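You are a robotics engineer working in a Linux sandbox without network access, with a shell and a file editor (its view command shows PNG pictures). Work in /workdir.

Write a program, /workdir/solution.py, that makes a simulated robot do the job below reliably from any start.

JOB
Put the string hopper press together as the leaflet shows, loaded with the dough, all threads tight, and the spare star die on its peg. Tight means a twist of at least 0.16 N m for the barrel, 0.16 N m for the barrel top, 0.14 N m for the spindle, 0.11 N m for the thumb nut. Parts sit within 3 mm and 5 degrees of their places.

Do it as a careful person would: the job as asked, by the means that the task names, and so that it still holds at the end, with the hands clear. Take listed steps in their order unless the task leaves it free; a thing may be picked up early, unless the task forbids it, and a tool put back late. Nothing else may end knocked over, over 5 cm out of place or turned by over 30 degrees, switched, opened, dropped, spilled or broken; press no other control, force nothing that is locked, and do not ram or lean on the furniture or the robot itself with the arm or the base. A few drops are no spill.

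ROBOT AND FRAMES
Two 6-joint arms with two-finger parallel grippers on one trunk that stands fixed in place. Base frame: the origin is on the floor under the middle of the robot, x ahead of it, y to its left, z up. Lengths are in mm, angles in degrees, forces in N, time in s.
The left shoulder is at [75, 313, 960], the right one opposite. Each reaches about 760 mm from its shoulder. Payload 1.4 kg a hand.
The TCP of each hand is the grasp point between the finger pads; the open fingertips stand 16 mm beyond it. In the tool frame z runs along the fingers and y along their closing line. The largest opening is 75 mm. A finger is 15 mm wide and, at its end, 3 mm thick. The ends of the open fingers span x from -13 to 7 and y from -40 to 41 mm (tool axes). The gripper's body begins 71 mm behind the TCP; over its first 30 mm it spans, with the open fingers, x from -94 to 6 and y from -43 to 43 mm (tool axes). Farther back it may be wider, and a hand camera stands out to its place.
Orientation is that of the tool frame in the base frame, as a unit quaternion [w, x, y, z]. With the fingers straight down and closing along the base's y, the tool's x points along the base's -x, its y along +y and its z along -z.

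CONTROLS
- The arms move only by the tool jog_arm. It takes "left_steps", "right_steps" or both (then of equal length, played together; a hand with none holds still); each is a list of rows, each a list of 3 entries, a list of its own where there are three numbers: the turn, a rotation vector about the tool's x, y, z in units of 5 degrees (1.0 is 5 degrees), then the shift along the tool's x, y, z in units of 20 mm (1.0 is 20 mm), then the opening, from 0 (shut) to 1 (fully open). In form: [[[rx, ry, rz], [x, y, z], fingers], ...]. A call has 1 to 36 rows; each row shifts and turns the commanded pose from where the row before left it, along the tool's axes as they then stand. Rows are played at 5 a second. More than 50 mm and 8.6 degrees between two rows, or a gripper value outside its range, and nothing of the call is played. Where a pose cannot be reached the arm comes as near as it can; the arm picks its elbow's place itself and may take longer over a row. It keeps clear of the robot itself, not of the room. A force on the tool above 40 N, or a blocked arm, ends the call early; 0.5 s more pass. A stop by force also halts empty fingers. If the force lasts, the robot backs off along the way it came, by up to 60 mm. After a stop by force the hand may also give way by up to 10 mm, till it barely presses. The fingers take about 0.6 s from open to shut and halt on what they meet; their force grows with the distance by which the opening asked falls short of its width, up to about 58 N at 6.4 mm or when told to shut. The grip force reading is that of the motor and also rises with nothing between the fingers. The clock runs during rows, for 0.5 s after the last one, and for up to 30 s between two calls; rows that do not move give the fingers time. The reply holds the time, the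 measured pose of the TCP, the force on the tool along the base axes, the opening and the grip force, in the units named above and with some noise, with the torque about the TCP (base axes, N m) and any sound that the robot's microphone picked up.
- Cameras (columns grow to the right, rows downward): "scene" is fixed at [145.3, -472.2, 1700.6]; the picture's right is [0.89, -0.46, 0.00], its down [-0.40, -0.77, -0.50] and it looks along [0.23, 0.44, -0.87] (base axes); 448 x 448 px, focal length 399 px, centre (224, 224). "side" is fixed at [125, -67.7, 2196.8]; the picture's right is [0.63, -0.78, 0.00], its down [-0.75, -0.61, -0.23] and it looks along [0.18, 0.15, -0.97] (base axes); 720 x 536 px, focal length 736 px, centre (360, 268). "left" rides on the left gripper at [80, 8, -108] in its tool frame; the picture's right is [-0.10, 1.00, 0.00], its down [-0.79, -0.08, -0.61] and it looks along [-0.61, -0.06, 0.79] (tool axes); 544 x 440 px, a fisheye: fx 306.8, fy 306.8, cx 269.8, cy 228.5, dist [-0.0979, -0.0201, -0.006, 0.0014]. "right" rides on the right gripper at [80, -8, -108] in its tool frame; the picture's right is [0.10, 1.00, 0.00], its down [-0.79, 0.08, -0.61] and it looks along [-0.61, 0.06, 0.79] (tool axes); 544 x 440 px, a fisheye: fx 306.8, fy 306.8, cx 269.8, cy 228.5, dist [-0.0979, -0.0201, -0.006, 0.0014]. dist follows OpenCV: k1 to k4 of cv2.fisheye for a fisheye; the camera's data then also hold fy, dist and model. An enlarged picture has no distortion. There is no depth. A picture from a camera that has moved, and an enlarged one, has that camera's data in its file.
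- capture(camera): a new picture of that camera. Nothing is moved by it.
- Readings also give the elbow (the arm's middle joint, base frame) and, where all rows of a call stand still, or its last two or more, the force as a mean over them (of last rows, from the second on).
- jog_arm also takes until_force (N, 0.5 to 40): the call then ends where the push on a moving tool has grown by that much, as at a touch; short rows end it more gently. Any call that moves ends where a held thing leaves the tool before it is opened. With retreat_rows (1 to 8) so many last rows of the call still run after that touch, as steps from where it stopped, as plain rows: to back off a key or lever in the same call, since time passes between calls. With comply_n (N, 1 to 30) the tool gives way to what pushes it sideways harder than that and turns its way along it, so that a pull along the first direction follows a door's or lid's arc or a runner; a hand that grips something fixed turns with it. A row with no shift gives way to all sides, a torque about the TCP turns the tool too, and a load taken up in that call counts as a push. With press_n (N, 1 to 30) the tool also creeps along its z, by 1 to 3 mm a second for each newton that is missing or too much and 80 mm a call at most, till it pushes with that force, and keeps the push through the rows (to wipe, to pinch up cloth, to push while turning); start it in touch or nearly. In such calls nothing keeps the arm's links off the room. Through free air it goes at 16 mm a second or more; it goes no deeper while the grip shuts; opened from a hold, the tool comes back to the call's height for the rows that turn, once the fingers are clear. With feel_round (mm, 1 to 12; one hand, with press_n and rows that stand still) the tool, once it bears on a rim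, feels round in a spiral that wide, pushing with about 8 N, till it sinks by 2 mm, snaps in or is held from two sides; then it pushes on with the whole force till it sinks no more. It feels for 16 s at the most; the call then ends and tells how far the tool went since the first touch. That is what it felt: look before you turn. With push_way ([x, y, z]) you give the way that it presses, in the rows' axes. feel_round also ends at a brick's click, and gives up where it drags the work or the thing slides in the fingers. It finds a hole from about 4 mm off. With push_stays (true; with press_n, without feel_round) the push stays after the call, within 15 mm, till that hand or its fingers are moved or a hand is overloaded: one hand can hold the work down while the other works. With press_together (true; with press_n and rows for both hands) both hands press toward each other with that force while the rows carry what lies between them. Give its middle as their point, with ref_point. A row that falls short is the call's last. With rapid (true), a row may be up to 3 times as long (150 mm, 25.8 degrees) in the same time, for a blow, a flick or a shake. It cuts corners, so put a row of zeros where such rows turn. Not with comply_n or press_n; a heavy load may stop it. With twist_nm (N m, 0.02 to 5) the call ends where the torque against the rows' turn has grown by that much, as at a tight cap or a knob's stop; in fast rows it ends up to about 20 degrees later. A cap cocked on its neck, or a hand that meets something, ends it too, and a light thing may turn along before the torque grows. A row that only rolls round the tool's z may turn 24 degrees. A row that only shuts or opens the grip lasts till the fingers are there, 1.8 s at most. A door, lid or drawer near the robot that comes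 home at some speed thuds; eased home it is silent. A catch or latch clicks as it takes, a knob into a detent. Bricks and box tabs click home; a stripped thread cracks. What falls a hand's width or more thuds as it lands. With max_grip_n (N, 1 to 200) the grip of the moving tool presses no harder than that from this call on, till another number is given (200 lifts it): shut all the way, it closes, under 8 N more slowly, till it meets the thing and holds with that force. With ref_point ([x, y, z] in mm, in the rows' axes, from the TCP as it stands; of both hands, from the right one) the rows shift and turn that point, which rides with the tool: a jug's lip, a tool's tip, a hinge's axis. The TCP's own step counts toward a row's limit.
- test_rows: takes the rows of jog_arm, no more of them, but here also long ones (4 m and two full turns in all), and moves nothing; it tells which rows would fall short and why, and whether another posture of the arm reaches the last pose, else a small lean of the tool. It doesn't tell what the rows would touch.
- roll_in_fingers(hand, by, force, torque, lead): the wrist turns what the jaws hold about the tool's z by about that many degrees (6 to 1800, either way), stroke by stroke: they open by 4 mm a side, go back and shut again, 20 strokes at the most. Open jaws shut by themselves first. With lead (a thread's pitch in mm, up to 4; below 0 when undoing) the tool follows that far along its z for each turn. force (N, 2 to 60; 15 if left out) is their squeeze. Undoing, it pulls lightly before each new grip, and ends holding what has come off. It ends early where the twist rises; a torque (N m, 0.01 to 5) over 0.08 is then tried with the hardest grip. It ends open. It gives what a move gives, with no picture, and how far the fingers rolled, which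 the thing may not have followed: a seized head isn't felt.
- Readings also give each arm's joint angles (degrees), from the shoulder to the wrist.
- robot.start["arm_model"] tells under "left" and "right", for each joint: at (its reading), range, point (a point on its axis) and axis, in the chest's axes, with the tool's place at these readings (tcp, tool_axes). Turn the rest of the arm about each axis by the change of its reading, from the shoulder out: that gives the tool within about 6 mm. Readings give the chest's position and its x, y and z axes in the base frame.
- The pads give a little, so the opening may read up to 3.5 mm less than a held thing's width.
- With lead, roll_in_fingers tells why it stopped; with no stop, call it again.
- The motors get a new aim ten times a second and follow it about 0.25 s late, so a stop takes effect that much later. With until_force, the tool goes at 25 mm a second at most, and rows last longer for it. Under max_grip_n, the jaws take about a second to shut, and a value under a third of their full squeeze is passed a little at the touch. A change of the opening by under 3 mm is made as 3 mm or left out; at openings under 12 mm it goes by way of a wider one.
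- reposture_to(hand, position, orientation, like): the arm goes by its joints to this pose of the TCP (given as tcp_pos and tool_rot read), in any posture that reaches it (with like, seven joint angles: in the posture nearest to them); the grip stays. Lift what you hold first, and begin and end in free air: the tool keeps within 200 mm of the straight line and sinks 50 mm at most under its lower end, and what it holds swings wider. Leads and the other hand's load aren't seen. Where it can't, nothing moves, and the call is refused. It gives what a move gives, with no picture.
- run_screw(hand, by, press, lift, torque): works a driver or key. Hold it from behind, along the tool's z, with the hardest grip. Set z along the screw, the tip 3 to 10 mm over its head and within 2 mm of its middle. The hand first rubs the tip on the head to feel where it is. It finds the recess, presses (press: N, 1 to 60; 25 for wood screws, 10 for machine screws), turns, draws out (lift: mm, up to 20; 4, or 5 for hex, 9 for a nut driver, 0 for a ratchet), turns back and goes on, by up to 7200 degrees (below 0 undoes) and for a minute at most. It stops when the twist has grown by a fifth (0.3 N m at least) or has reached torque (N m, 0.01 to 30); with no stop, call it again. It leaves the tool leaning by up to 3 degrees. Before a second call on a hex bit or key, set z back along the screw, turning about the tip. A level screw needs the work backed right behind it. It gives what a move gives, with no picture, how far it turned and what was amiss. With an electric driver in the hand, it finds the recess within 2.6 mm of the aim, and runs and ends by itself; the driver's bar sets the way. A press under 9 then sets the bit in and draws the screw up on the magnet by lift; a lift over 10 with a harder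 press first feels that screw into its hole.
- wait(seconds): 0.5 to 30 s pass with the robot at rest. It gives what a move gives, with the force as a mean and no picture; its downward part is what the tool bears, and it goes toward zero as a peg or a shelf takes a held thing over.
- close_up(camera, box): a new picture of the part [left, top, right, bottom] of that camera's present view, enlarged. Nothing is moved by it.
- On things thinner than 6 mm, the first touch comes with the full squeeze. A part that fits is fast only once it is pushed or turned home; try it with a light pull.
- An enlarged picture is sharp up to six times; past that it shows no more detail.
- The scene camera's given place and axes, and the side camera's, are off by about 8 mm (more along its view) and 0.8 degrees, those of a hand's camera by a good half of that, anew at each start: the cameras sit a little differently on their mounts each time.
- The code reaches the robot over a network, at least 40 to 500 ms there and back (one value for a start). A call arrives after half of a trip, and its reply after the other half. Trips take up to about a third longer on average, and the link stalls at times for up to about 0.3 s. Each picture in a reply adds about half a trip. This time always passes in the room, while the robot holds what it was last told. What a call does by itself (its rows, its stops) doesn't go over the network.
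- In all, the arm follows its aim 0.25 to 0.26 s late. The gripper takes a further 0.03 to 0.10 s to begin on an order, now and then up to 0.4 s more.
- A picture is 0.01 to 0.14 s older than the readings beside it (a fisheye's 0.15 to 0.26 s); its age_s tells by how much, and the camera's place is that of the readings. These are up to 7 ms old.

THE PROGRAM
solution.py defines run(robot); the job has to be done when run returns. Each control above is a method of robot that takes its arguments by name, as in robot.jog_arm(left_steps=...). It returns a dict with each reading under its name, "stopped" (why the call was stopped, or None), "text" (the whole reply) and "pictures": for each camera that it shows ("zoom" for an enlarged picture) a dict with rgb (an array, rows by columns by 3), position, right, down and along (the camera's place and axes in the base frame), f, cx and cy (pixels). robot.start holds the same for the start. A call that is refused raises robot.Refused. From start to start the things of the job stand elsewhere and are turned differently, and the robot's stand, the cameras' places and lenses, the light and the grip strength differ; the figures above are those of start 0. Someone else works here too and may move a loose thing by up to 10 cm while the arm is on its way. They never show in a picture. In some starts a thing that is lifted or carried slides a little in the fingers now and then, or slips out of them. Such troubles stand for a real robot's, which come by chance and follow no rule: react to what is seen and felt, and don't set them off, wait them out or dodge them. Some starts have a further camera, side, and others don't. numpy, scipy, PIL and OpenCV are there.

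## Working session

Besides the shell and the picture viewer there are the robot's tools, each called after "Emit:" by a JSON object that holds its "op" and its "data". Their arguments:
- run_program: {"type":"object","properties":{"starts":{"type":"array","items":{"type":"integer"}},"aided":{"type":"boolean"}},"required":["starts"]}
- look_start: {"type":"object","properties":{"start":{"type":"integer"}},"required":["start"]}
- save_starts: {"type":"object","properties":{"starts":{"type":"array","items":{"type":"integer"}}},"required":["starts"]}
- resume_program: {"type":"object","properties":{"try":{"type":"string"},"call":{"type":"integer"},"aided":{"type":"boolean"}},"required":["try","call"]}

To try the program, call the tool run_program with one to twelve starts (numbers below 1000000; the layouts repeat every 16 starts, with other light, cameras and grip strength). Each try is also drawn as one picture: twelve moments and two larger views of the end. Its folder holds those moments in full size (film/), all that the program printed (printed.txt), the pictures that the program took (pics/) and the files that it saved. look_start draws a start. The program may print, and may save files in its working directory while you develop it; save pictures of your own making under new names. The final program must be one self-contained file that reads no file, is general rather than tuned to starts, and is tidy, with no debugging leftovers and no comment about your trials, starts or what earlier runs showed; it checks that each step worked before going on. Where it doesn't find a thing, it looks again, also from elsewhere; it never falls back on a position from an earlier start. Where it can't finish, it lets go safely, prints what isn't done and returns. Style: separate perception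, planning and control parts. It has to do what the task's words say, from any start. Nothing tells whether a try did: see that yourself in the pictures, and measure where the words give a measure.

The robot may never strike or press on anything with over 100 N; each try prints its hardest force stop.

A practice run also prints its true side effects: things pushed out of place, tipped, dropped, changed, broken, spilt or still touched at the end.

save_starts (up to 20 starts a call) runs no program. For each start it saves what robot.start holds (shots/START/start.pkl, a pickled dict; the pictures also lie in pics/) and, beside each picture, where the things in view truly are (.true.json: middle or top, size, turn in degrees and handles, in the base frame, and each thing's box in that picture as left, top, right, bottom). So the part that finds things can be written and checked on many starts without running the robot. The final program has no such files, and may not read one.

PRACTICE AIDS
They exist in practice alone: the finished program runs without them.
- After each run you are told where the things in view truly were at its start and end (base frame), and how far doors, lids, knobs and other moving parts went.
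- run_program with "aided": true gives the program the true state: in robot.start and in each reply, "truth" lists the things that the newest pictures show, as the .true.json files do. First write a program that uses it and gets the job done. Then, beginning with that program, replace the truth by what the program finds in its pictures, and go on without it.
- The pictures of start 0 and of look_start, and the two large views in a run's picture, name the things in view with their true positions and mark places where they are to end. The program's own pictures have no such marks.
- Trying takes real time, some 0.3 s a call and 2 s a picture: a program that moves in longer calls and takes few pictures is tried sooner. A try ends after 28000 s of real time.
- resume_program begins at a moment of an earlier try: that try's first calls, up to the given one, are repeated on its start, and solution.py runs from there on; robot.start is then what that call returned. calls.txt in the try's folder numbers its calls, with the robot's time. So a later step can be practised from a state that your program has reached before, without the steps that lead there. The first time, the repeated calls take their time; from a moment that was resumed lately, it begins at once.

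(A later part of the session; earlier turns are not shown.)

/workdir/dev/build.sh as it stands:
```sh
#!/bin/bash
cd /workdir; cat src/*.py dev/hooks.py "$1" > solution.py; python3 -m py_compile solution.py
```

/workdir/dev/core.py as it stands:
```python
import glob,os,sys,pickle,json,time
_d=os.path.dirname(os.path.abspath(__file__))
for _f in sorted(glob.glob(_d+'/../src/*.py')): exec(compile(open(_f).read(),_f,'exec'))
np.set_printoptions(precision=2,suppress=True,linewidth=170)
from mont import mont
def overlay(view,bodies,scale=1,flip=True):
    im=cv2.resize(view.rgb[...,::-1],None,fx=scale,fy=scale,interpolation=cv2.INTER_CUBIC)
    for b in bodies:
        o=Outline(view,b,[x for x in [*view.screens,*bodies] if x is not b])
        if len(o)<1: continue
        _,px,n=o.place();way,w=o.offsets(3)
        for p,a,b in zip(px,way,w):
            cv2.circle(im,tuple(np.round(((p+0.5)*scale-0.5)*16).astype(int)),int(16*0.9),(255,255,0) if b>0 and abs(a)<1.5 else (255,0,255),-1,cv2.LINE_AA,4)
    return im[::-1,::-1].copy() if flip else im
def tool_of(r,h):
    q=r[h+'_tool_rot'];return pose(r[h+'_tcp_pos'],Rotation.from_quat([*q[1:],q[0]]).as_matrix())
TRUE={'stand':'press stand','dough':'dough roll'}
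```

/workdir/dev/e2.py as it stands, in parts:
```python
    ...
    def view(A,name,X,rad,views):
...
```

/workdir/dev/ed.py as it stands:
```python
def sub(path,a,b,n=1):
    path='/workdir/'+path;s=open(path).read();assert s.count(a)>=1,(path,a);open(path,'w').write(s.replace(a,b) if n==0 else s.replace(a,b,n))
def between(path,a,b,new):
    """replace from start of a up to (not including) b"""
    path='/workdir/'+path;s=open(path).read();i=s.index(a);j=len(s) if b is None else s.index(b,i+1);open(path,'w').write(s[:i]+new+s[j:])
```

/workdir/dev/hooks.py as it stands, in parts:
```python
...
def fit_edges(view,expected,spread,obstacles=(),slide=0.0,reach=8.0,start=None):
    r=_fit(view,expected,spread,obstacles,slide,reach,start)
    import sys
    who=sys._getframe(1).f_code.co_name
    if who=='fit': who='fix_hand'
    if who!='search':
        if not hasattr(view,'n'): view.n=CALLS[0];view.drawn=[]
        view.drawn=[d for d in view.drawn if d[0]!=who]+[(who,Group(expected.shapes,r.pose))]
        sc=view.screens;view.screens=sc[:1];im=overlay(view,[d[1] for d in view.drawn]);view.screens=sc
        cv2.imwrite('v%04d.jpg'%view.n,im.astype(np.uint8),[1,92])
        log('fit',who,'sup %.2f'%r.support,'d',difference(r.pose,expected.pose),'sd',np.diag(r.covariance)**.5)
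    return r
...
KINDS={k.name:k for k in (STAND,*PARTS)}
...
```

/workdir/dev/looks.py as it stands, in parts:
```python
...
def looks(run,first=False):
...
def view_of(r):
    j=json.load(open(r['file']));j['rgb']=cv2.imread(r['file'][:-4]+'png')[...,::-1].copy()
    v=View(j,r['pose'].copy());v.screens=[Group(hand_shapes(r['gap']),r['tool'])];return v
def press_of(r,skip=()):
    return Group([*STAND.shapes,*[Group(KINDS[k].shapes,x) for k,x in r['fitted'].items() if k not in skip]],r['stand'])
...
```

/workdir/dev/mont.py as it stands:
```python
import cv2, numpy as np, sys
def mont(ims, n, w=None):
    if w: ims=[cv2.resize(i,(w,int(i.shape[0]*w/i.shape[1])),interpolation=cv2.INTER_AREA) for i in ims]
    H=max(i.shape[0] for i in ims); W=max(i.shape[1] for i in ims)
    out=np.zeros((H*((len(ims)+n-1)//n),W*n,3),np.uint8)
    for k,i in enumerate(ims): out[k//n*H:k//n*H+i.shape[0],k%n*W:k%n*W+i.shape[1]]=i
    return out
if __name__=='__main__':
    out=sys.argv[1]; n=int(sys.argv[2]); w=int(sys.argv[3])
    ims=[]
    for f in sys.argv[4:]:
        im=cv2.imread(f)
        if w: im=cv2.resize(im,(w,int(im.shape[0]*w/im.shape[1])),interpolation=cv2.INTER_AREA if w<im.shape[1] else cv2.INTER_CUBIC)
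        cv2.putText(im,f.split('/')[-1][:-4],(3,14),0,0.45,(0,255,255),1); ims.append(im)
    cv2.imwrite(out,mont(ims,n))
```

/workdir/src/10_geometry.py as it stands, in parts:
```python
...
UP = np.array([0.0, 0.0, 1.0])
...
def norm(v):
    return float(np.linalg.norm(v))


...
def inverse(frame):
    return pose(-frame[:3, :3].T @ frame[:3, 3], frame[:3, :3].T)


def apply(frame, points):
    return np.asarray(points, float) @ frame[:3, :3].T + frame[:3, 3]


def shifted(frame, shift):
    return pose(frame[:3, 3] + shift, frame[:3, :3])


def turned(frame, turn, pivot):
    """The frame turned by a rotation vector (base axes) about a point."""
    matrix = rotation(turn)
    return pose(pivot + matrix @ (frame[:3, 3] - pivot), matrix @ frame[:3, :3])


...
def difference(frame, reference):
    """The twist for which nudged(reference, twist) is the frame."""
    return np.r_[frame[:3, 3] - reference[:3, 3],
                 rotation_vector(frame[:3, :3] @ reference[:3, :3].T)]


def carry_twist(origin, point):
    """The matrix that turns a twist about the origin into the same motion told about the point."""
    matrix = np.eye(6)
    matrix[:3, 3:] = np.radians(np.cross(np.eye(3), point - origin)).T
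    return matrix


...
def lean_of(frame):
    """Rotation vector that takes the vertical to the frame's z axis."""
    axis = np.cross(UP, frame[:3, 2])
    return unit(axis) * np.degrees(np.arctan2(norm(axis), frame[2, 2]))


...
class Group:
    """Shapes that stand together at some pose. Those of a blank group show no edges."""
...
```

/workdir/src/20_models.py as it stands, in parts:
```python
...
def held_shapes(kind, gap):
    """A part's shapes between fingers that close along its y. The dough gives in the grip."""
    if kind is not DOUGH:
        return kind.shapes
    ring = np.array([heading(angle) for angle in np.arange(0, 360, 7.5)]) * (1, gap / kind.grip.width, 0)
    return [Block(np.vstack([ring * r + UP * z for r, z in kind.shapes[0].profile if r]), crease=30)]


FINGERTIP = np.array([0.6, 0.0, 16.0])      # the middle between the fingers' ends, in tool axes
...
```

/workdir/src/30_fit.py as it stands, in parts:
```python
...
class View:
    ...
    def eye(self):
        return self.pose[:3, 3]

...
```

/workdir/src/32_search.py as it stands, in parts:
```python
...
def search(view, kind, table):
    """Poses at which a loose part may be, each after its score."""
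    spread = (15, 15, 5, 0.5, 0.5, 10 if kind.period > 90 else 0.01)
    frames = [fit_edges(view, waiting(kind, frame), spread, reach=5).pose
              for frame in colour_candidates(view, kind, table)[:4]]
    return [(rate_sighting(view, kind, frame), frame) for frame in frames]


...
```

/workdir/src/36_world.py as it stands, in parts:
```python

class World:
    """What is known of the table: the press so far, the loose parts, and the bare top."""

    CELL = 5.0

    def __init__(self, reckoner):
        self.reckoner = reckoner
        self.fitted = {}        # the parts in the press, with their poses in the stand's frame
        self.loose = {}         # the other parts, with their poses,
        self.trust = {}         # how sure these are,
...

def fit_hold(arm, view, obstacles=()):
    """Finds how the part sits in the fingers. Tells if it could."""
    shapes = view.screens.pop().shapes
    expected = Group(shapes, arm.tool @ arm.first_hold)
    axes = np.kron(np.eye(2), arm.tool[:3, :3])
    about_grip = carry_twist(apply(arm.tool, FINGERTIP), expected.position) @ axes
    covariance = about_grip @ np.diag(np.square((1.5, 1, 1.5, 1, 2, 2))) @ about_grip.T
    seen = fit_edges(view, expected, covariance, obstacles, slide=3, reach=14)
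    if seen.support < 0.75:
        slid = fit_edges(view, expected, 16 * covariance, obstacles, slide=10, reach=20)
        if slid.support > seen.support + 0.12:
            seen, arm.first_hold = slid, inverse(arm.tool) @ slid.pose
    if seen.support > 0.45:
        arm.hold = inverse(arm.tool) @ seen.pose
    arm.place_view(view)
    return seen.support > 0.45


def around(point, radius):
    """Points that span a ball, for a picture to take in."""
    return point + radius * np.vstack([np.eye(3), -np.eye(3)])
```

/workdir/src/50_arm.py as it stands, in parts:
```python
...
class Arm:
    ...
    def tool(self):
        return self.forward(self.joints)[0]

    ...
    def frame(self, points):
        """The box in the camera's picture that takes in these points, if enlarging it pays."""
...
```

```bash
cd /workdir/runs; grep "STEP\|TEXT\|run<\|<run" $(ls -d 053*)/dev.log | grep -v "reposture_to None" | sed 's/  */ /g' | cut -c1-330
```

```text
[177] r settle<run t245 tip [405.8 105. 852. ] lag [-0.05 -0.05 0.2 -1.17 0.63 -0.02] mv [ 0.05 0.06 -0.2 0.04 0.01 0.02] gap 52.7 34.2 f [-5.4 -3.5 -4.5] m [-0.07, 0.06, 0.01]
[178] r settle<run t246 tip [406.4 104.9 852.3] lag [-0.08 0.03 0.11 -1.02 0.42 -0.01] mv [ 0.03 -0.08 0.09 -0.13 0.46 -0. ] gap 52.7 34.8 f [-0.1 0.4 -3.4] m [0.0, 0.1, -0.02]
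[179] r settle<run t247 tip [407.9 106.4 855. ] lag [-0.07 0.04 0.61 -1.21 0.56 0.03] mv [-0.01 -0. -0.49 0.01 0.02 -0.03] gap 52.7 35.3 f [ 2.7 2.8 -2.2] m [-0.06, 0.11, 0.01]
[180] r settle<run t248 tip [408.3 106.5 852.9] lag [-0.18 0.87 0.37 -0.75 0.29 -0.06] mv [ 0.11 0.11 0.24 -0.37 0.4 0.09] gap 52.7 35.0 f [-5.2 -5.4 -2.7] m [0.0, 0.06, 0.01]
[181] r settle<run t249 tip [408.7 105.8 852.3] lag [-0.05 0.88 0.4 -0.58 0.2 -0. ] mv [-0.13 0.08 -0.03 0.07 -0.19 -0.06] gap 52.7 35.0 f [-1.4 -0.1 -0.8] m [-0.07, 0.04, -0.02]
[183] STEP before [ 0.25 -1.69 85.76] off [ 0. -1.] z 87 yaw -134 tilt 1 stand [391. 108.] 104
[184] TEXT jog_arm stopped in row 10 (right hand): it sank and bears again, or is held from two sides; the commanded pose is now the measured one ['the right tool went since the first touch: [1.5, 3.2, -6.4]', 'stopped in row 10 (right hand): it sank and bears again, or is held from two sides; the commanded pose is now the measu
[184] r run<run t256 tip [407.1 107.2 840.3] lag [-0.13 0.78 -4.3 4.37 0.33 -0.2 ] mv [ 0.12 -0.7 4.2 -4.52 -0.3 0.21] gap 52.7 34.3 f [2.6 2.2 2.7] m [0.17, -0.16, -0.01]
[185] r send<run t256 tip [407.5 107.4 840.3] lag [ 0.05 -0.06 0.09 0.03 0.1 -0.09] mv [-0.05 0.06 -0.09 -0.02 -0.09 0.09] gap 52.7 34.0 f [-7. -6.4 -3.7] m [0.15, -0.26, -0.04]
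[186] r run<run t257 tip [407.2 107.6 840.5] lag [-0.03 0.02 0. -0.01 0. 0.04] mv [ 0.03 -0.02 -0. 0.01 -0. -0.04] gap 52.7 34.3 f [-1.1 -1.2 -3.5] m [0.14, -0.14, -0.01]
[187] STEP after stopped in row 10 (right hand): it sank and bears again, or is held from two sides; the commanded pose is now the measured one [ 0.08 0.62 74.86] off [0. 1.] z 76 yaw -134 tilt 0 stand [391. 108.] 104
[190] r settle<run t262 tip [406.3 106. 847.6] lag [ 0.08 -0.74 -0.2 -0.61 -0.24 -0.03] mv [-0.08 -0.06 0.2 -0.5 -0.26 0.03] gap 52.7 34.4 f [ 6.2 6.3 -2.7] m [-0.12, 0.03, 0.03]
[191] r settle<run t263 tip [405.8 107.1 848. ] lag [ 0.04 -1.01 -0.2 -0.69 -0.22 -0.04] mv [ 0.04 -0.03 0.01 -0.11 -0.24 0.01] gap 52.7 34.1 f [ 5.2 4.3 -3.8] m [-0.15, 0.04, -0.01]
[192] r settle<run t264 tip [405.6 107.4 848.1] lag [ 0. -1.24 -0.19 -0.85 0. -0.02] mv [ 0.04 -0. -0.01 -0.01 -0. -0.01] gap 52.7 34.1 f [ 3. 2.8 -4.5] m [-0.07, 0.03, 0.04]
[193] r settle<run t265 tip [406.6 107.4 850.1] lag [ 0.04 -1.3 -0.1 -0.97 0.37 -0.01] mv [-0.04 -0.17 -0.09 0.01 0.12 -0.01] gap 52.7 34.3 f [ 2.6 1.9 -4.3] m [-0.07, 0.1, 0.01]
[194] r settle<run t266 tip [407.3 108.7 850.2] lag [ 0.02 -0.07 -0.01 -0.82 0.03 -0.01] mv [ 0.03 0.07 -0.09 -0.26 -0.03 0.01] gap 52.7 34.4 f [ 0.9 0.7 -2.5] m [-0.11, 0.07, -0.01]
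[196] STEP before [-0.66 3.05 83.96] off [-1. 3.] z 84 yaw -134 tilt 1 stand [391. 108.] 104
[197] TEXT jog_arm None ['the right tool went since the first touch: [-3.1, -0.3, -0.6]']
[197] r run<run t286 tip [402.9 108.3 839.9] lag [ -0.61 7.42 -17.32 16.86 -1.7 -3.85] mv [ 0.5 -7.3 17.17 -16.33 1.61 3.9 ] gap 53.0 35.2 f [ 2.2 -1.3 4.1] m [0.34, 0.72, 0.02]
[198] r run<run t287 tip [406.3 107.4 840.3] lag [ 0.24 -0.25 0.5 -0.02 0.12 -0.47] mv [-0.24 0.26 -0.5 0.03 -0.11 0.47] gap 53.0 35.8 f [ 3.5 3.2 -3.3] m [-0.24, 0.55, -0.06]
[199] STEP after None [ 2.41 5.2 75.45] off [-1. -0.] z 76 yaw -138 tilt 1 stand [390. 108.] 104
[202] r settle<run t292 tip [403.3 104.4 848.6] lag [ 0.08 -0.64 -0.56 -0.12 0.39 -0.45] mv [-0.08 -0.11 -1.26 1.95 0.09 -0.27] gap 52.7 33.4 f [ 3.8 4.4 -3. ] m [-0.03, 0.07, -0.02]
[203] r settle<run t294 tip [403.6 104.8 849.3] lag [ 0.05 -0.68 -0.34 -0.43 0.62 -0.06] mv [ 0.03 -0.24 0.34 -0.38 0.11 0.06] gap 52.7 33.8 f [ 5. 4.2 -3. ] m [-0.05, 0.15, 0.01]
[204] r settle<run t294 tip [403.9 104.5 849.2] lag [ 0.02 -0.1 -0.14 -0.98 0.65 -0.08] mv [ 0.02 0.1 -0.2 0.19 0.2 0.02] gap 52.7 33.5 f [ 3.5 3.6 -3.6] m [-0.08, 0.13, -0.02]
[205] r settle<run t296 tip [403.7 104.9 849.1] lag [ 0.02 -0.07 -0.25 -0.8 0.12 -0.07] mv [ 0.01 -0.02 0.11 -0.17 -0.12 -0.01] gap 52.7 33.1 f [ 1.9 1.5 -2.4] m [-0.09, 0.08, -0.01]
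[206] r settle<run t296 tip [404.4 104.6 849.1] lag [ 0. -0.07 -0.23 -1.03 0.26 -0.08] mv [ 0.02 -0. -0.02 -0.02 0.28 0.02] gap 52.7 33.3 f [ 1.2 2.1 -3.5] m [-0.05, 0.14, 0.03]
[208] STEP before [ 0.5 -2.66 82.14] off [ 0. -3.] z 83 yaw -135 tilt 1 stand [386. 110.] 107
[209] TEXT jog_arm None ['the right tool went since the first touch: [-4.9, -7.0, -4.9]']
[209] r run<run t316 tip [402.7 95.5 842.1] lag [ 1.41 10.73 -23.47 21.52 3.31 1.27] mv [ -1.44 -10.73 23.43 -20.88 -3.21 -1.23] gap 52.4 31.6 f [2.7 3.5 3.8] m [0.18, -0.08, 0.04]
[210] r run<run t316 tip [399.8 99.1 843.1] lag [-0.17 -0.01 0.13 0.09 0.74 -0.33] mv [ 0.17 0.01 -0.12 -0.08 -0.7 0.32] gap 52.4 31.4 f [-7.9 -6.7 -3.9] m [0.1, 0.01, 0.1]
[211] STEP after None [-0.62 -1.47 78.91] off [-4. -8.] z 75 yaw -131 tilt 9 stand [386. 110.] 107
[214] r settle<run t322 tip [406.8 105.4 851.2] lag [ 0.02 0.36 0.53 -0.81 0.37 0.01] mv [-0.02 0.41 -0.53 -0.05 0.09 -0. ] gap 52.4 32.6 f [-7.3 -8.3 -3.3] m [0.09, 0.05, 0.01]
[216] STEP before [ 1.48 -1.86 85.37] off [ 2. -3.] z 86 yaw -132 tilt 0 stand [386. 110.] 107
[217] TEXT jog_arm None ['the right tool went since the first touch: [-0.9, 0.3, -0.6]']
[217] r run<run t341 tip [407.2 105.7 845.5] lag [ 0.92 7.18 -16.22 15.66 3. 0.32] mv [ -0.87 -7.16 16.37 -15.61 -2.8 -0.3 ] gap 52.0 29.8 f [1.2 0.8 4. ] m [0.09, 0.12, 0.03]
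[218] r run<run t342 tip [407.1 107. 846.7] lag [ 0.12 -0.02 0.17 0.1 0.65 -0.19] mv [-0.12 0.02 -0.17 -0.08 -0.61 0.18] gap 52.0 30.4 f [-3.6 -3.4 -3.3] m [0.09, 0.01, -0.02]
[219] STEP after None [ 4.15 4.73 81.89] off [ 2. -1.] z 82 yaw -130 tilt 1 stand [386. 110.] 107
[222] r settle<run t347 tip [400.8 107.8 851.5] lag [ 0.09 0.51 0.44 -1. 0.45 0.04] mv [-0.09 0.3 -0.44 0.16 0.02 -0.04] gap 52.0 30.5 f [-4. -4.7 -3.3] m [0.01, 0.06, 0.01]
[223] r settle<run t348 tip [400.9 108.2 851.7] lag [ 0.08 0.08 0.3 -0.57 0.03 0.02] mv [ 0.01 -0.08 0.14 -0.17 -0.03 0.01] gap 52.0 30.7 f [-0.3 -0.8 -3.1] m [0.02, 0.04, 0.03]
[225] STEP before [-4.3 0.47 85.65] off [-4. -1.] z 84 yaw -130 tilt 6 stand [386. 110.] 107
[226] TEXT jog_arm None ['the right tool went since the first touch: [-1.4, 11.7, -4.7]']
[226] r run<run t368 tip [403.2 118.5 843.5] lag [ 0.08 5.77 -14.56 16.68 2.17 0.62] mv [ 0.09 -5.86 14.74 -16.28 -2. -0.61] gap 52.0 34.1 f [ 0.2 -0.2 3.8] m [0.02, -0.25, -0.07]
[227] r run<run t368 tip [401.2 120.6 844.9] lag [-0.08 0.17 -0.13 0.24 0.64 -0.3 ] mv [ 0.08 -0.17 0.13 -0.22 -0.61 0.29] gap 52.0 34.2 f [-3.9 -0.7 -3. ] m [0.07, -0.04, 0.07]
[228] STEP after None [-2.37 20.1 78.49] off [-5. 11.] z 78 yaw -127 tilt 5 stand [386. 110.] 107
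[231] r settle<run t374 tip [401.6 105.7 853.6] lag [-0.1 0.84 -0.15 -1.01 0.55 -0.03] mv [ 0.1 -0.06 0.15 -0.12 0.42 0.03] gap 52.0 33.4 f [-5. -5.3 -2.5] m [-0.04, 0.09, 0.02]
[232] r settle<run t375 tip [402.6 105.9 852.2] lag [-0.03 0.74 -0.03 -1.12 0.83 -0.01] mv [-0.07 0.24 -0.12 -0.15 -0.03 -0.01] gap 52.0 34.0 f [-3.1 -2.9 -2.1] m [-0.06, 0.11, -0.05]
[233] r settle<run t376 tip [403.6 106.9 852.6] lag [-0.12 0.19 -0.34 -0.54 0.48 -0.18] mv [ 0.09 -0.18 0.31 -0.57 0.3 0.17] gap 52.0 33.6 f [ 2. 2.3 -2.2] m [-0.07, 0.1, 0.04]
[234] r settle<run t377 tip [404. 106.8 852.2] lag [-0.12 0.07 -0.2 -0.57 0.5 -0.1 ] mv [-0. 0.12 -0.13 0.05 0.1 -0.07] gap 52.0 34.4 f [-2.6 -3.1 -4.4] m [0.02, 0.09, 0.03]
[235] r settle<run t378 tip [404. 106.7 852.3] lag [-0.08 0.06 -0.18 -0.66 0.71 -0.15] mv [-0.03 0.01 -0.02 0.03 -0.07 0.04] gap 52.0 33.7 f [-2.3 -2.6 -4.3] m [-0.02, 0.06, 0.05]
[237] STEP before [-0.16 -1.03 85.7 ] off [ 0. -6.] z 82 yaw -128 tilt 12 stand [386. 110.] 107
[238] TEXT jog_arm None ['the right tool went since the first touch: [-1.5, 0.2, -2.3]']
[238] r run<run t398 tip [404.1 109.4 847.8] lag [ -0.35 7.18 -15.82 16.09 -0.19 -0.52] mv [ 0.36 -7.19 15.9 -15.81 0.2 0.58] gap 52.0 34.0 f [1.5 0.5 4. ] m [0.26, -0.23, 0.03]
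[239] r run<run t398 tip [405.2 109.7 848.7] lag [ 0.12 0. 0.12 0.12 0.2 -0.17] mv [-0.12 -0. -0.12 -0.1 -0.19 0.17] gap 52.0 34.3 f [-0.1 0.5 -3.7] m [0.0, 0.03, 0.0]
[240] STEP after None [ 7.5 6.34 81.78] off [ 1. -2.] z 80 yaw -129 tilt 7 stand [386. 110.] 107
```

```bash
cd /workdir/runs/053_start22; grep " fit " dev.log | sed 's/ sd .*//; s/  */ /g' | cut -c1-120 | awk -F'[][]' '$2>=199' | head -60; python3 ../../dev/mont.py /tmp/m.jpg 2 544 v0225.jpg v0237.jpg
```

```text
[199] fit fit_hold sup 0.68 d [-0.94 -1.17 0.81 0.62 0.5 -0.36]
[199] fit fit_hold sup 0.68 d [-1.4 -1.97 0.94 -0.11 0.97 -0.64]
[199] fit fix_hand sup 0.80 d [-0.75 -0.49 0.26 0.06 -0.37 -0.08]
[199] fit fix_hand sup 0.88 d [-0.55 -0.37 0.48 0.23 -0.57 0.24]
[208] fit fit_hold sup 0.95 d [-0.54 0.26 0.2 0.1 0.54 -0.41]
[208] fit fix_hand sup 0.42 d [-2.61 0.28 -0.13 0.04 0.26 -0.04]
[208] fit fix_hand sup 0.95 d [-4.66 0.51 0.3 0.14 0.33 2.39]
[208] fit fix_hand sup 0.94 d [-4.66 0.51 0.29 0.14 0.33 2.39]
[211] fit fit_hold sup 0.91 d [-0.08 -0.06 0.79 -0.17 0.08 -0.03]
[211] fit fix_hand sup 0.96 d [-0.28 0.46 -0.88 0.04 0.25 -0.02]
[216] fit fit_hold sup 0.93 d [-0. 0.08 0.78 -0.15 0.04 -0. ]
[216] fit fix_hand sup 0.95 d [-0.14 -0.49 0.61 0.08 0.18 0.01]
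[219] fit fit_hold sup 0.73 d [ 0.25 -2.06 0.99 -0.26 -0.3 0.17]
[219] fit fit_hold sup 0.72 d [ 0.16 -2.35 1.07 -0.37 -0.42 1.33]
[219] fit fix_hand sup 0.88 d [ 0.43 -0.36 0.1 0.1 0.14 0.09]
[225] fit fit_hold sup 0.66 d [-0.16 -1.64 0.6 -0.7 -0.11 0.2 ]
[225] fit fit_hold sup 0.69 d [-0.5 -4.1 1.37 -1.25 -0.27 0.34]
[225] fit fix_hand sup 0.95 d [ 0.49 -1.15 -0.11 -0.01 0.12 -0.09]
[228] fit fit_hold sup 0.59 d [-0.57 -1.38 -0.85 -1. -0.3 0.33]
[228] fit fit_hold sup 0.68 d [-1.14 -3.85 -0.46 -4.1 0.46 0.15]
[228] fit fix_hand sup 0.92 d [ 0.46 -0.58 -0.15 0.02 0.16 -0.01]
[237] fit fit_hold sup 0.54 d [-1.12 -0.72 0.29 0.14 0.12 -0.02]
[237] fit fit_hold sup 0.53 d [-1.34 -3.9 1.21 -2.31 0.27 0.3 ]
[237] fit fix_hand sup 0.90 d [-2.79 0.63 0.17 -0.05 0.23 0.12]
[240] fit fit_hold sup 0.60 d [ 1.65 -0.83 -0.76 -1. -0.71 0.35]
[240] fit fit_hold sup 0.58 d [ 1.73 -0.6 -0.83 -0.86 -0.49 0.2 ]
[240] fit fix_hand sup 0.80 d [-1.16 1.31 0.28 0.07 0.09 0.17]
[240] fit fix_hand sup 0.80 d [-1.16 1.33 0.21 0.05 0.1 0.27]
[240] fit fix_hand sup 0.80 d [-1.16 1.33 0.21 0.05 0.1 0.27]
[240] fit fix_hand sup 0.54 d [-0.99 1.4 -0.02 -0.01 -0. -0.08]
[240] fit fix_hand sup 0.52 d [-1. 1.38 -0.01 -0.02 0. -2.04]
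[240] fit fix_hand sup 0.48 d [-1.02 1.4 -0.02 -0.01 0.02 1.96]
[240] fit fix_hand sup 0.49 d [-0.94 1.43 -0.02 0. -0.04 0.48]
```

View /tmp/m.jpg

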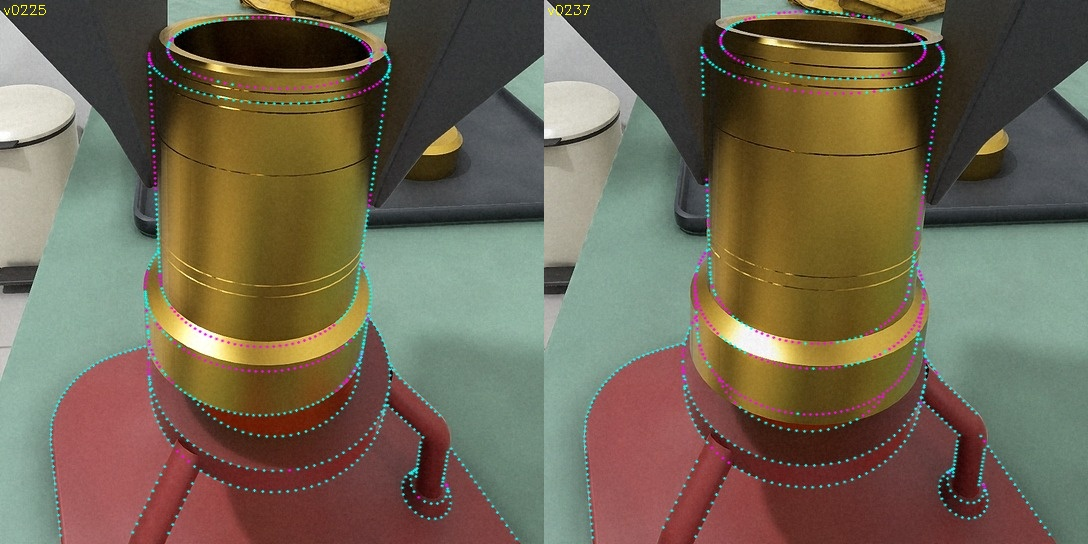

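```bash
cd /workdir/dev; cat looks.py; cat > holds.py <<'EOF'
import sys,re,numpy as np,collections
for run in sys.argv[1:]:
    cur=None;D=collections.OrderedDict();last=None
    for l in open('/workdir/runs/%s/dev.log'%run):
        m=re.search(r'WATCH take (\w+ ?\w*)  ',l)
        if m: cur=m.group(1)
        m=re.match(r'\[(\d+)\] fit fit_hold sup ([\d.]+)',l)
        if m and m.group(1)!=last: D.setdefault(cur,[]).append(float(m.group(2)));last=m.group(1)
    print(run,*['%s %d:%.2f/%.2f'%(k and k.split()[-1][:4],len(v),min(v),np.median(v)) for k,v in D.items()])
EOF
python3 holds.py 051_start22 051_start25 048_start4 048_start8 048_start1 048_start9 039_start11
```

```text
from core import *
from scipy.spatial import cKDTree
KINDS={k.name:k for k in (STAND,*PARTS)}
def looks(run,first=False):
    run=sorted(glob.glob('/workdir/runs/%s*'%run))[0];f=open(run+'/looks.pkl','rb');R={}
    while True:
        try: r=pickle.load(f)
        except EOFError: break
        if not(first and r['n'] in R): R[r['n']]=r
    J=[(p,json.load(open(p))) for p in sorted(glob.glob(run+'/pics/*.json')) if 'true' not in p]
    for r in R.values():
        for p,j in J:
            if np.allclose(j['position'],r['position'],atol=.01) and abs(j['f']-r['f'])<.01 and abs(j['cx']-.5-r['centre'][0])<.01: r['file']=p
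    return R
def view_of(r):
    j=json.load(open(r['file']));j['rgb']=cv2.imread(r['file'][:-4]+'png')[...,::-1].copy()
    v=View(j,r['pose'].copy());v.screens=[Group(hand_shapes(r['gap']),r['tool'])];return v
def press_of(r,skip=()):
    return Group([*STAND.shapes,*[Group(KINDS[k].shapes,x) for k,x in r['fitted'].items() if k not in skip]],r['stand'])
def shapefit(make,params,free,items,reaches=(6,4,3,2,2,2),sig=1.5):
    """items: [view, pose, spread(6), obstacles]; make(params,i)->shapes"""
    p0=dict(params);n=len(free);priors=[it[1].copy() for it in items]
    for reach in reaches:
        N=n+6*len(items);H=np.zeros((N,N));g=np.zeros(N);sup=[]
        for i,k in enumerate(free):H[i,i]+=sig**-2;g[i]+=(p0[k]-params[k])/sig**2
        for vi,(v,P,spread,obst) in enumerate(items):
            body=Group(make(params,vi),P);o=Outline(v,body,[*v.screens,*obst]);sup.append(o.support(1.2))
            pts,px,nr=o.place();way,w=o.offsets(reach)
            grad=np.stack([((v.project(pts+0.05*a)-px)*nr).sum(1) for a in np.eye(3)],1)/0.05
            J=np.zeros((len(pts),N));s=slice(n+6*vi,n+6*vi+6);J[:,s]=np.c_[grad,np.radians(np.cross(pts-body.position,grad))]
            step=max(5/v.scale(body.position),0.5)
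            for i,k in enumerate(free):
                Q=dict(params);Q[k]+=1e-4;B=Group(make(Q,vi),P).edges(v.eye,step)[0];d,j=cKDTree(B).query(pts)
                J[:,i]=((B[j]-pts)/1e-4*(d<1e-2)[:,None]*grad).sum(1)
            wt=w/(1+(3*way/reach)**2)**2/1.2**2
            H+=J.T@(J*wt[:,None]);g+=J.T@(way*wt)
            W=np.diag(1/np.square(np.array(spread,float)));H[s,s]+=W;g[s]+=W@difference(priors[vi],P)
        d=np.linalg.solve(H,g);C=np.linalg.inv(H)
        for i,k in enumerate(free):params[k]+=d[i]
        for vi,it in enumerate(items):it[1]=nudged(it[1],d[n+6*vi:n+6*vi+6])
    print(' '.join(f'{k}={params[k]:.2f}({C[i,i]**.5:.2f})' for i,k in enumerate(free)),'\n  support',np.array(sup))
    ims=[overlay(v,[Group(make(params,i),P),*obst]) for i,(v,P,_,obst) in enumerate(items)]
    cv2.imwrite('/tmp/m.jpg',np.hstack([cv2.resize(im,(544,544)) if im.shape[0]!=544 else im for im in ims[:3]]))
051_start22 die 3:0.99/0.99 die 3:0.94/0.98 barr 16:0.90/0.92 doug 6:0.65/0.69 pist 3:0.96/0.96 top 3:0.93/0.95 spin 3:0.80/0.82 hand 9:0.97/0.99 nut 5:0.93/0.97
051_start25 die 4:0.94/0.95 die 2:0.92/0.94 barr 4:0.88/0.88 doug 4:0.76/0.77 pist 5:0.92/0.94 top 4:0.90/0.92 spin 4:0.79/0.81 hand 7:0.90/0.92 nut 4:0.91/0.93
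048_start4 die 4:0.98/0.98 die 3:0.98/0.98 barr 4:0.89/0.90 doug 3:0.66/0.75 pist 4:0.96/0.97 top 3:0.92/0.96 spin 3:0.76/0.77 hand 26:0.98/1.00 nut 4:0.91/0.95
048_start8
048_start1 die 3:0.97/0.98 die 3:0.81/0.88 barr 4:0.85/0.87 doug 4:0.75/0.79 pist 4:0.93/0.94 top 3:0.94/0.98 spin 3:0.89/0.90 hand 164:0.96/0.98
048_start9 die 3:0.93/0.97 die 3:0.96/0.99 barr 4:0.87/0.88 doug 5:0.39/0.72 pist 3:0.97/0.97
039_start11 die 3:0.97/0.98 die 3:0.81/0.86 barr 3:0.90/0.91 doug 5:0.78/0.79 pist 3:0.92/0.93 top 6:0.92/0.95 spin 4:0.78/0.83 hand 6:0.99/0.99 nut 3:0.96/0.97
```

```bash
cd /workdir; python3 - <<'EOF'
import sys
sys.path.insert(0,'/workdir/dev')
from ed import *
between('src/36_world.py','def fit_hold(','def around(','''def fit_hold(arm, view, obstacles=()):
    """Finds how the part sits in the fingers, also after it has slid. Tells if it could."""
    shapes, tip = view.screens.pop().shapes, apply(arm.tool, FINGERTIP)

    def fit(frame, spread, slide, reach):
        axes = carry_twist(tip, frame[:3, 3]) @ np.kron(np.eye(2), arm.tool[:3, :3])
        covariance = axes @ np.diag(np.square(spread)) @ axes.T
        return fit_edges(view, Group(shapes, frame), covariance, obstacles, slide, reach)

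    expected = arm.tool @ arm.first_hold
    seen = best = fit(expected, (1.5, 1, 1.5, 1, 2, 2), 3, 14)
    for drop, pivot in SLIPS:
        if best.support < 0.84:
            start = turned(shifted(expected, -UP * drop), pivot * arm.tool[:3, 1], tip)
            other = fit(start, (4, 1.5, 4, 1.5, 5, 2), 6, 20)
            best = max(best, other, key=lambda fit: fit.support)
    if best.support > seen.support + 0.1:
        seen, arm.first_hold = best, inverse(arm.tool) @ best.pose
    if seen.support > 0.45:
        arm.hold = inverse(arm.tool) @ seen.pose
    arm.place_view(view)
    return seen.support > 0.45


''')
sub('src/36_world.py','''class World:
''','''# How a part may slip in the fingers: by how much it drops, and by how much it pivots.
SLIPS = [(drop, pivot) for pivot in (0, -9, 9, -18, 18) for drop in (0, 7, -7)]


class World:
''')
sub('dev/hooks.py',"if who=='fit': who='fix_hand'","if who=='fit': who=sys._getframe(2).f_code.co_name")
EOF
cat > dev/t16.py <<'EOF'
from looks import *
class A:
    def place_view(s,v): pass
rng=np.random.default_rng(0)
for run in sys.argv[1:]:
    R=looks(run);done={}
    for n,r in R.items():
        if not r['held'] or 'file' not in r: continue
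        k=KINDS[r['held']];done[k]=done.get(k,0)+1
        if '053' not in run and done[k]!=2: continue
        if '053' in run and n<219: continue
        out=[];t0=time.time()
        for drop,piv,dx in ([(0,0,0)] if '053' in run else [(0,0,0),(4,0,0),(9,0,0),(0,12,0),(5,-12,0),(3,20,3),(-4,-5,-5)]):
            a=A();a.tool=r['tool'];true=a.tool@r['hold'];tip=apply(a.tool,FINGERTIP)
            a.first_hold=a.hold=inverse(a.tool)@shifted(turned(true,-piv*a.tool[:3,1],tip),UP*drop+dx*a.tool[:3,0])
            v=view_of(r);v.screens.append(Group(held_shapes(k,round(r['gap'],1))))
            ok=fit_hold(a,v,[press_of(r)]);d=difference(a.tool@a.hold,true)
            out.append('%s%.1f/%.1f'%('' if ok else 'X',norm(d[:3]),norm(d[3:5])))
            if '053' in run: out.append('lean %.1f true %d'%(norm(lean_of(a.tool@a.hold)),r['truth']['barrel']['tilt']))
        print(n,k.name,*out,'%.1fs'%(time.time()-t0))
EOF
cd dev; timeout 550 python3 t16.py 053 051_start22 051_start25
```

```text
219 barrel 4.1/5.6 lean 1.3 true 1 0.3s
225 barrel 3.3/3.3 lean 3.9 true 6 0.2s
228 barrel 11.2/11.6 lean 5.0 true 5 0.5s
237 barrel 11.6/12.7 lean 12.0 true 12 0.5s
240 barrel 12.2/11.7 lean 6.7 true 7 0.4s
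129 star die 0.0/0.0 0.1/0.0 0.0/0.0 0.1/0.0 0.0/0.0 0.0/0.0 0.0/0.0 1.8s
157 brass die 0.0/0.0 0.1/0.1 0.0/0.0 1.6/3.3 0.5/2.0 1.2/2.9 10.1/5.9 1.8s
200 barrel 0.0/0.0 0.9/0.7 0.0/0.0 0.7/1.8 0.9/2.7 0.0/0.0 2.0/3.4 3.3s
522 dough 0.2/0.2 2.1/1.0 0.3/0.2 0.2/0.2 0.3/0.3 0.2/0.2 0.3/0.3 7.6s
562 piston 0.0/0.0 0.0/0.0 0.0/0.0 0.0/0.0 0.0/0.0 0.0/0.0 0.1/0.1 1.1s
585 barrel top 0.0/0.0 0.0/0.0 0.0/0.0 0.0/0.0 0.0/0.0 0.0/0.0 0.2/0.2 1.7s
687 spindle 0.1/0.1 0.2/0.1 0.1/0.1 0.1/0.1 3.7/1.4 0.0/0.0 2.4/4.7 3.4s
829 cross handle 0.0/0.0 0.2/0.1 0.1/0.1 0.2/0.1 0.3/0.1 0.0/0.1 0.3/0.1 3.0s
945 thumb nut 0.0/0.0 0.1/0.1 0.0/0.0 0.0/0.2 0.0/0.0 0.0/0.2 1.1/2.4 1.1s
143 star die 0.0/0.0 0.1/0.1 0.0/0.0 0.1/0.1 0.0/0.0 0.0/0.0 0.1/0.0 1.7s
174 brass die 0.0/0.1 0.2/0.2 0.0/0.0 0.0/0.1 0.1/0.1 12.1/31.0 0.0/0.1 1.8s
222 barrel 0.0/0.0 2.3/0.0 4.3/0.6 2.8/2.1 2.0/1.5 0.8/1.8 1.2/2.7 5.0s
401 dough 0.1/0.0 0.2/0.0 0.1/0.0 0.1/0.1 0.1/0.0 0.1/0.0 0.0/0.1 8.7s
463 piston 0.0/0.0 0.1/0.0 0.0/0.0 0.0/0.0 0.0/0.0 0.0/0.1 0.0/0.0 1.2s
525 barrel top 0.0/0.0 0.0/0.0 0.0/0.0 0.0/0.0 0.0/0.0 0.0/0.0 0.0/0.0 1.9s
636 spindle 0.1/0.0 0.4/0.2 0.1/0.1 13.5/11.9 1.0/0.4 0.1/0.1 3.0/4.0 5.4s
790 cross handle 0.0/0.1 0.2/0.2 0.1/0.1 0.0/0.1 0.1/0.1 0.0/0.1 2.4/1.0 2.8s
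920 thumb nut 0.0/0.2 0.2/0.2 0.0/0.2 0.1/0.3 0.0/0.1 0.1/0.3 0.2/0.0 1.0s
```

```bash
cd /workdir; python3 - <<'EOF'
import sys
sys.path.insert(0,'/workdir/dev')
from ed import *
between('src/36_world.py','    expected = arm.tool @ arm.first_hold\n    seen = best','    if seen.support > 0.45:','''    def merit(seen):
        return seen.support - 0.004 * norm(difference(seen.pose, expected))

    expected = arm.tool @ arm.first_hold
    seen = best = fit(expected, (1.5, 1, 1.5, 1, 2, 2), 3, 14)
    for drop, pivot in SLIPS:
        if merit(best) < 0.85:
            start = turned(shifted(expected, -UP * drop), pivot * arm.tool[:3, 1], tip)
            best = max(best, fit(start, (4, 1.5, 4, 1.5, 5, 2), 6, 20), key=merit)
    if merit(best) > merit(seen) + 0.05:
        seen = fit(best.pose, (4, 1.5, 4, 1.5, 5, 2), 0, 10)
        arm.first_hold = inverse(arm.tool) @ seen.pose
''')
EOF
cd dev; timeout 550 python3 t16.py 053 051_start22 051_start25
```

```text
219 barrel 4.7/6.6 lean 0.8 true 1 0.3s
225 barrel 4.0/4.7 lean 5.3 true 6 0.2s
228 barrel 12.5/12.9 lean 6.2 true 5 0.9s
237 barrel 12.6/13.8 lean 13.1 true 12 0.9s
240 barrel 13.4/13.0 lean 7.9 true 7 1.1s
129 star die 0.0/0.0 0.1/0.0 0.0/0.0 0.0/0.0 0.0/0.0 0.0/0.0 0.0/0.0 2.0s
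157 brass die 0.0/0.0 0.1/0.1 0.0/0.0 1.3/3.0 0.4/1.9 1.3/3.0 8.3/4.5 1.9s
200 barrel 0.0/0.0 0.9/0.7 0.0/0.0 0.0/0.0 0.9/2.7 0.0/0.0 1.7/2.3 3.7s
522 dough 0.2/0.2 0.4/0.4 0.4/0.4 0.3/0.3 0.4/0.4 0.4/0.4 0.4/0.4 7.6s
562 piston 0.0/0.0 0.0/0.0 0.0/0.0 0.0/0.0 0.0/0.0 0.0/0.0 0.1/0.1 1.2s
585 barrel top 0.0/0.0 0.0/0.0 0.0/0.0 0.0/0.0 0.0/0.0 0.0/0.0 0.0/0.0 1.9s
687 spindle 0.2/0.2 0.2/0.2 0.1/0.1 0.3/0.5 3.7/1.5 17.1/16.1 0.1/0.1 4.6s
829 cross handle 0.0/0.0 0.2/0.1 0.1/0.1 0.2/0.1 0.0/0.0 0.1/0.1 0.2/0.1 3.4s
945 thumb nut 0.0/0.0 0.1/0.1 0.0/0.0 0.0/0.0 0.0/0.1 0.0/0.0 1.1/2.4 2.2s
143 star die 0.0/0.0 0.1/0.1 0.0/0.0 0.0/0.0 0.0/0.0 0.0/0.0 0.0/0.0 1.7s
174 brass die 0.0/0.1 0.2/0.2 0.0/0.0 0.0/0.0 0.0/0.1 0.0/0.0 0.0/0.0 2.8s
222 barrel 0.0/0.0 2.3/0.0 0.4/0.9 2.8/2.1 2.0/1.4 0.8/1.8 1.2/2.7 6.2s
401 dough 0.1/0.0 0.2/0.0 0.1/0.0 0.1/0.0 0.2/0.1 0.2/0.1 0.1/0.0 9.3s
463 piston 0.0/0.0 0.1/0.0 0.0/0.0 0.0/0.0 0.0/0.0 0.0/0.0 0.0/0.0 1.9s
525 barrel top 0.0/0.0 0.0/0.0 0.0/0.0 0.0/0.0 0.0/0.0 0.0/0.0 0.0/0.0 2.4s
636 spindle 0.1/0.0 0.4/0.2 0.1/0.1 13.5/11.9 0.1/0.0 18.1/20.2 3.7/1.2 6.1s
790 cross handle 0.0/0.1 0.2/0.2 0.1/0.1 0.1/0.1 0.1/0.1 0.1/0.1 2.3/1.1 3.1s
920 thumb nut 0.0/0.2 0.2/0.2 0.0/0.2 0.0/0.2 0.0/0.2 0.0/0.2 0.0/0.2 1.5s
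```

```bash
cd /workdir; wc -l src/*.py; ls runs | tail -20
```

```text
    20 src/00_head.py
   307 src/10_geometry.py
   188 src/20_models.py
    41 src/25_chain.py
   262 src/30_fit.py
   145 src/32_search.py
    88 src/34_reckon.py
   227 src/36_world.py
   273 src/40_plan.py
   281 src/50_arm.py
   547 src/60_job.py
  2379 total
043_start10
044_start10
045_start10
046_start10
047_start10
048_start1
048_start10
048_start4
048_start6
048_start8
048_start9
049_start6
050_start17
050_start22
050_start25
050_start26
051_start22
051_start25
052_start22
053_start22
```

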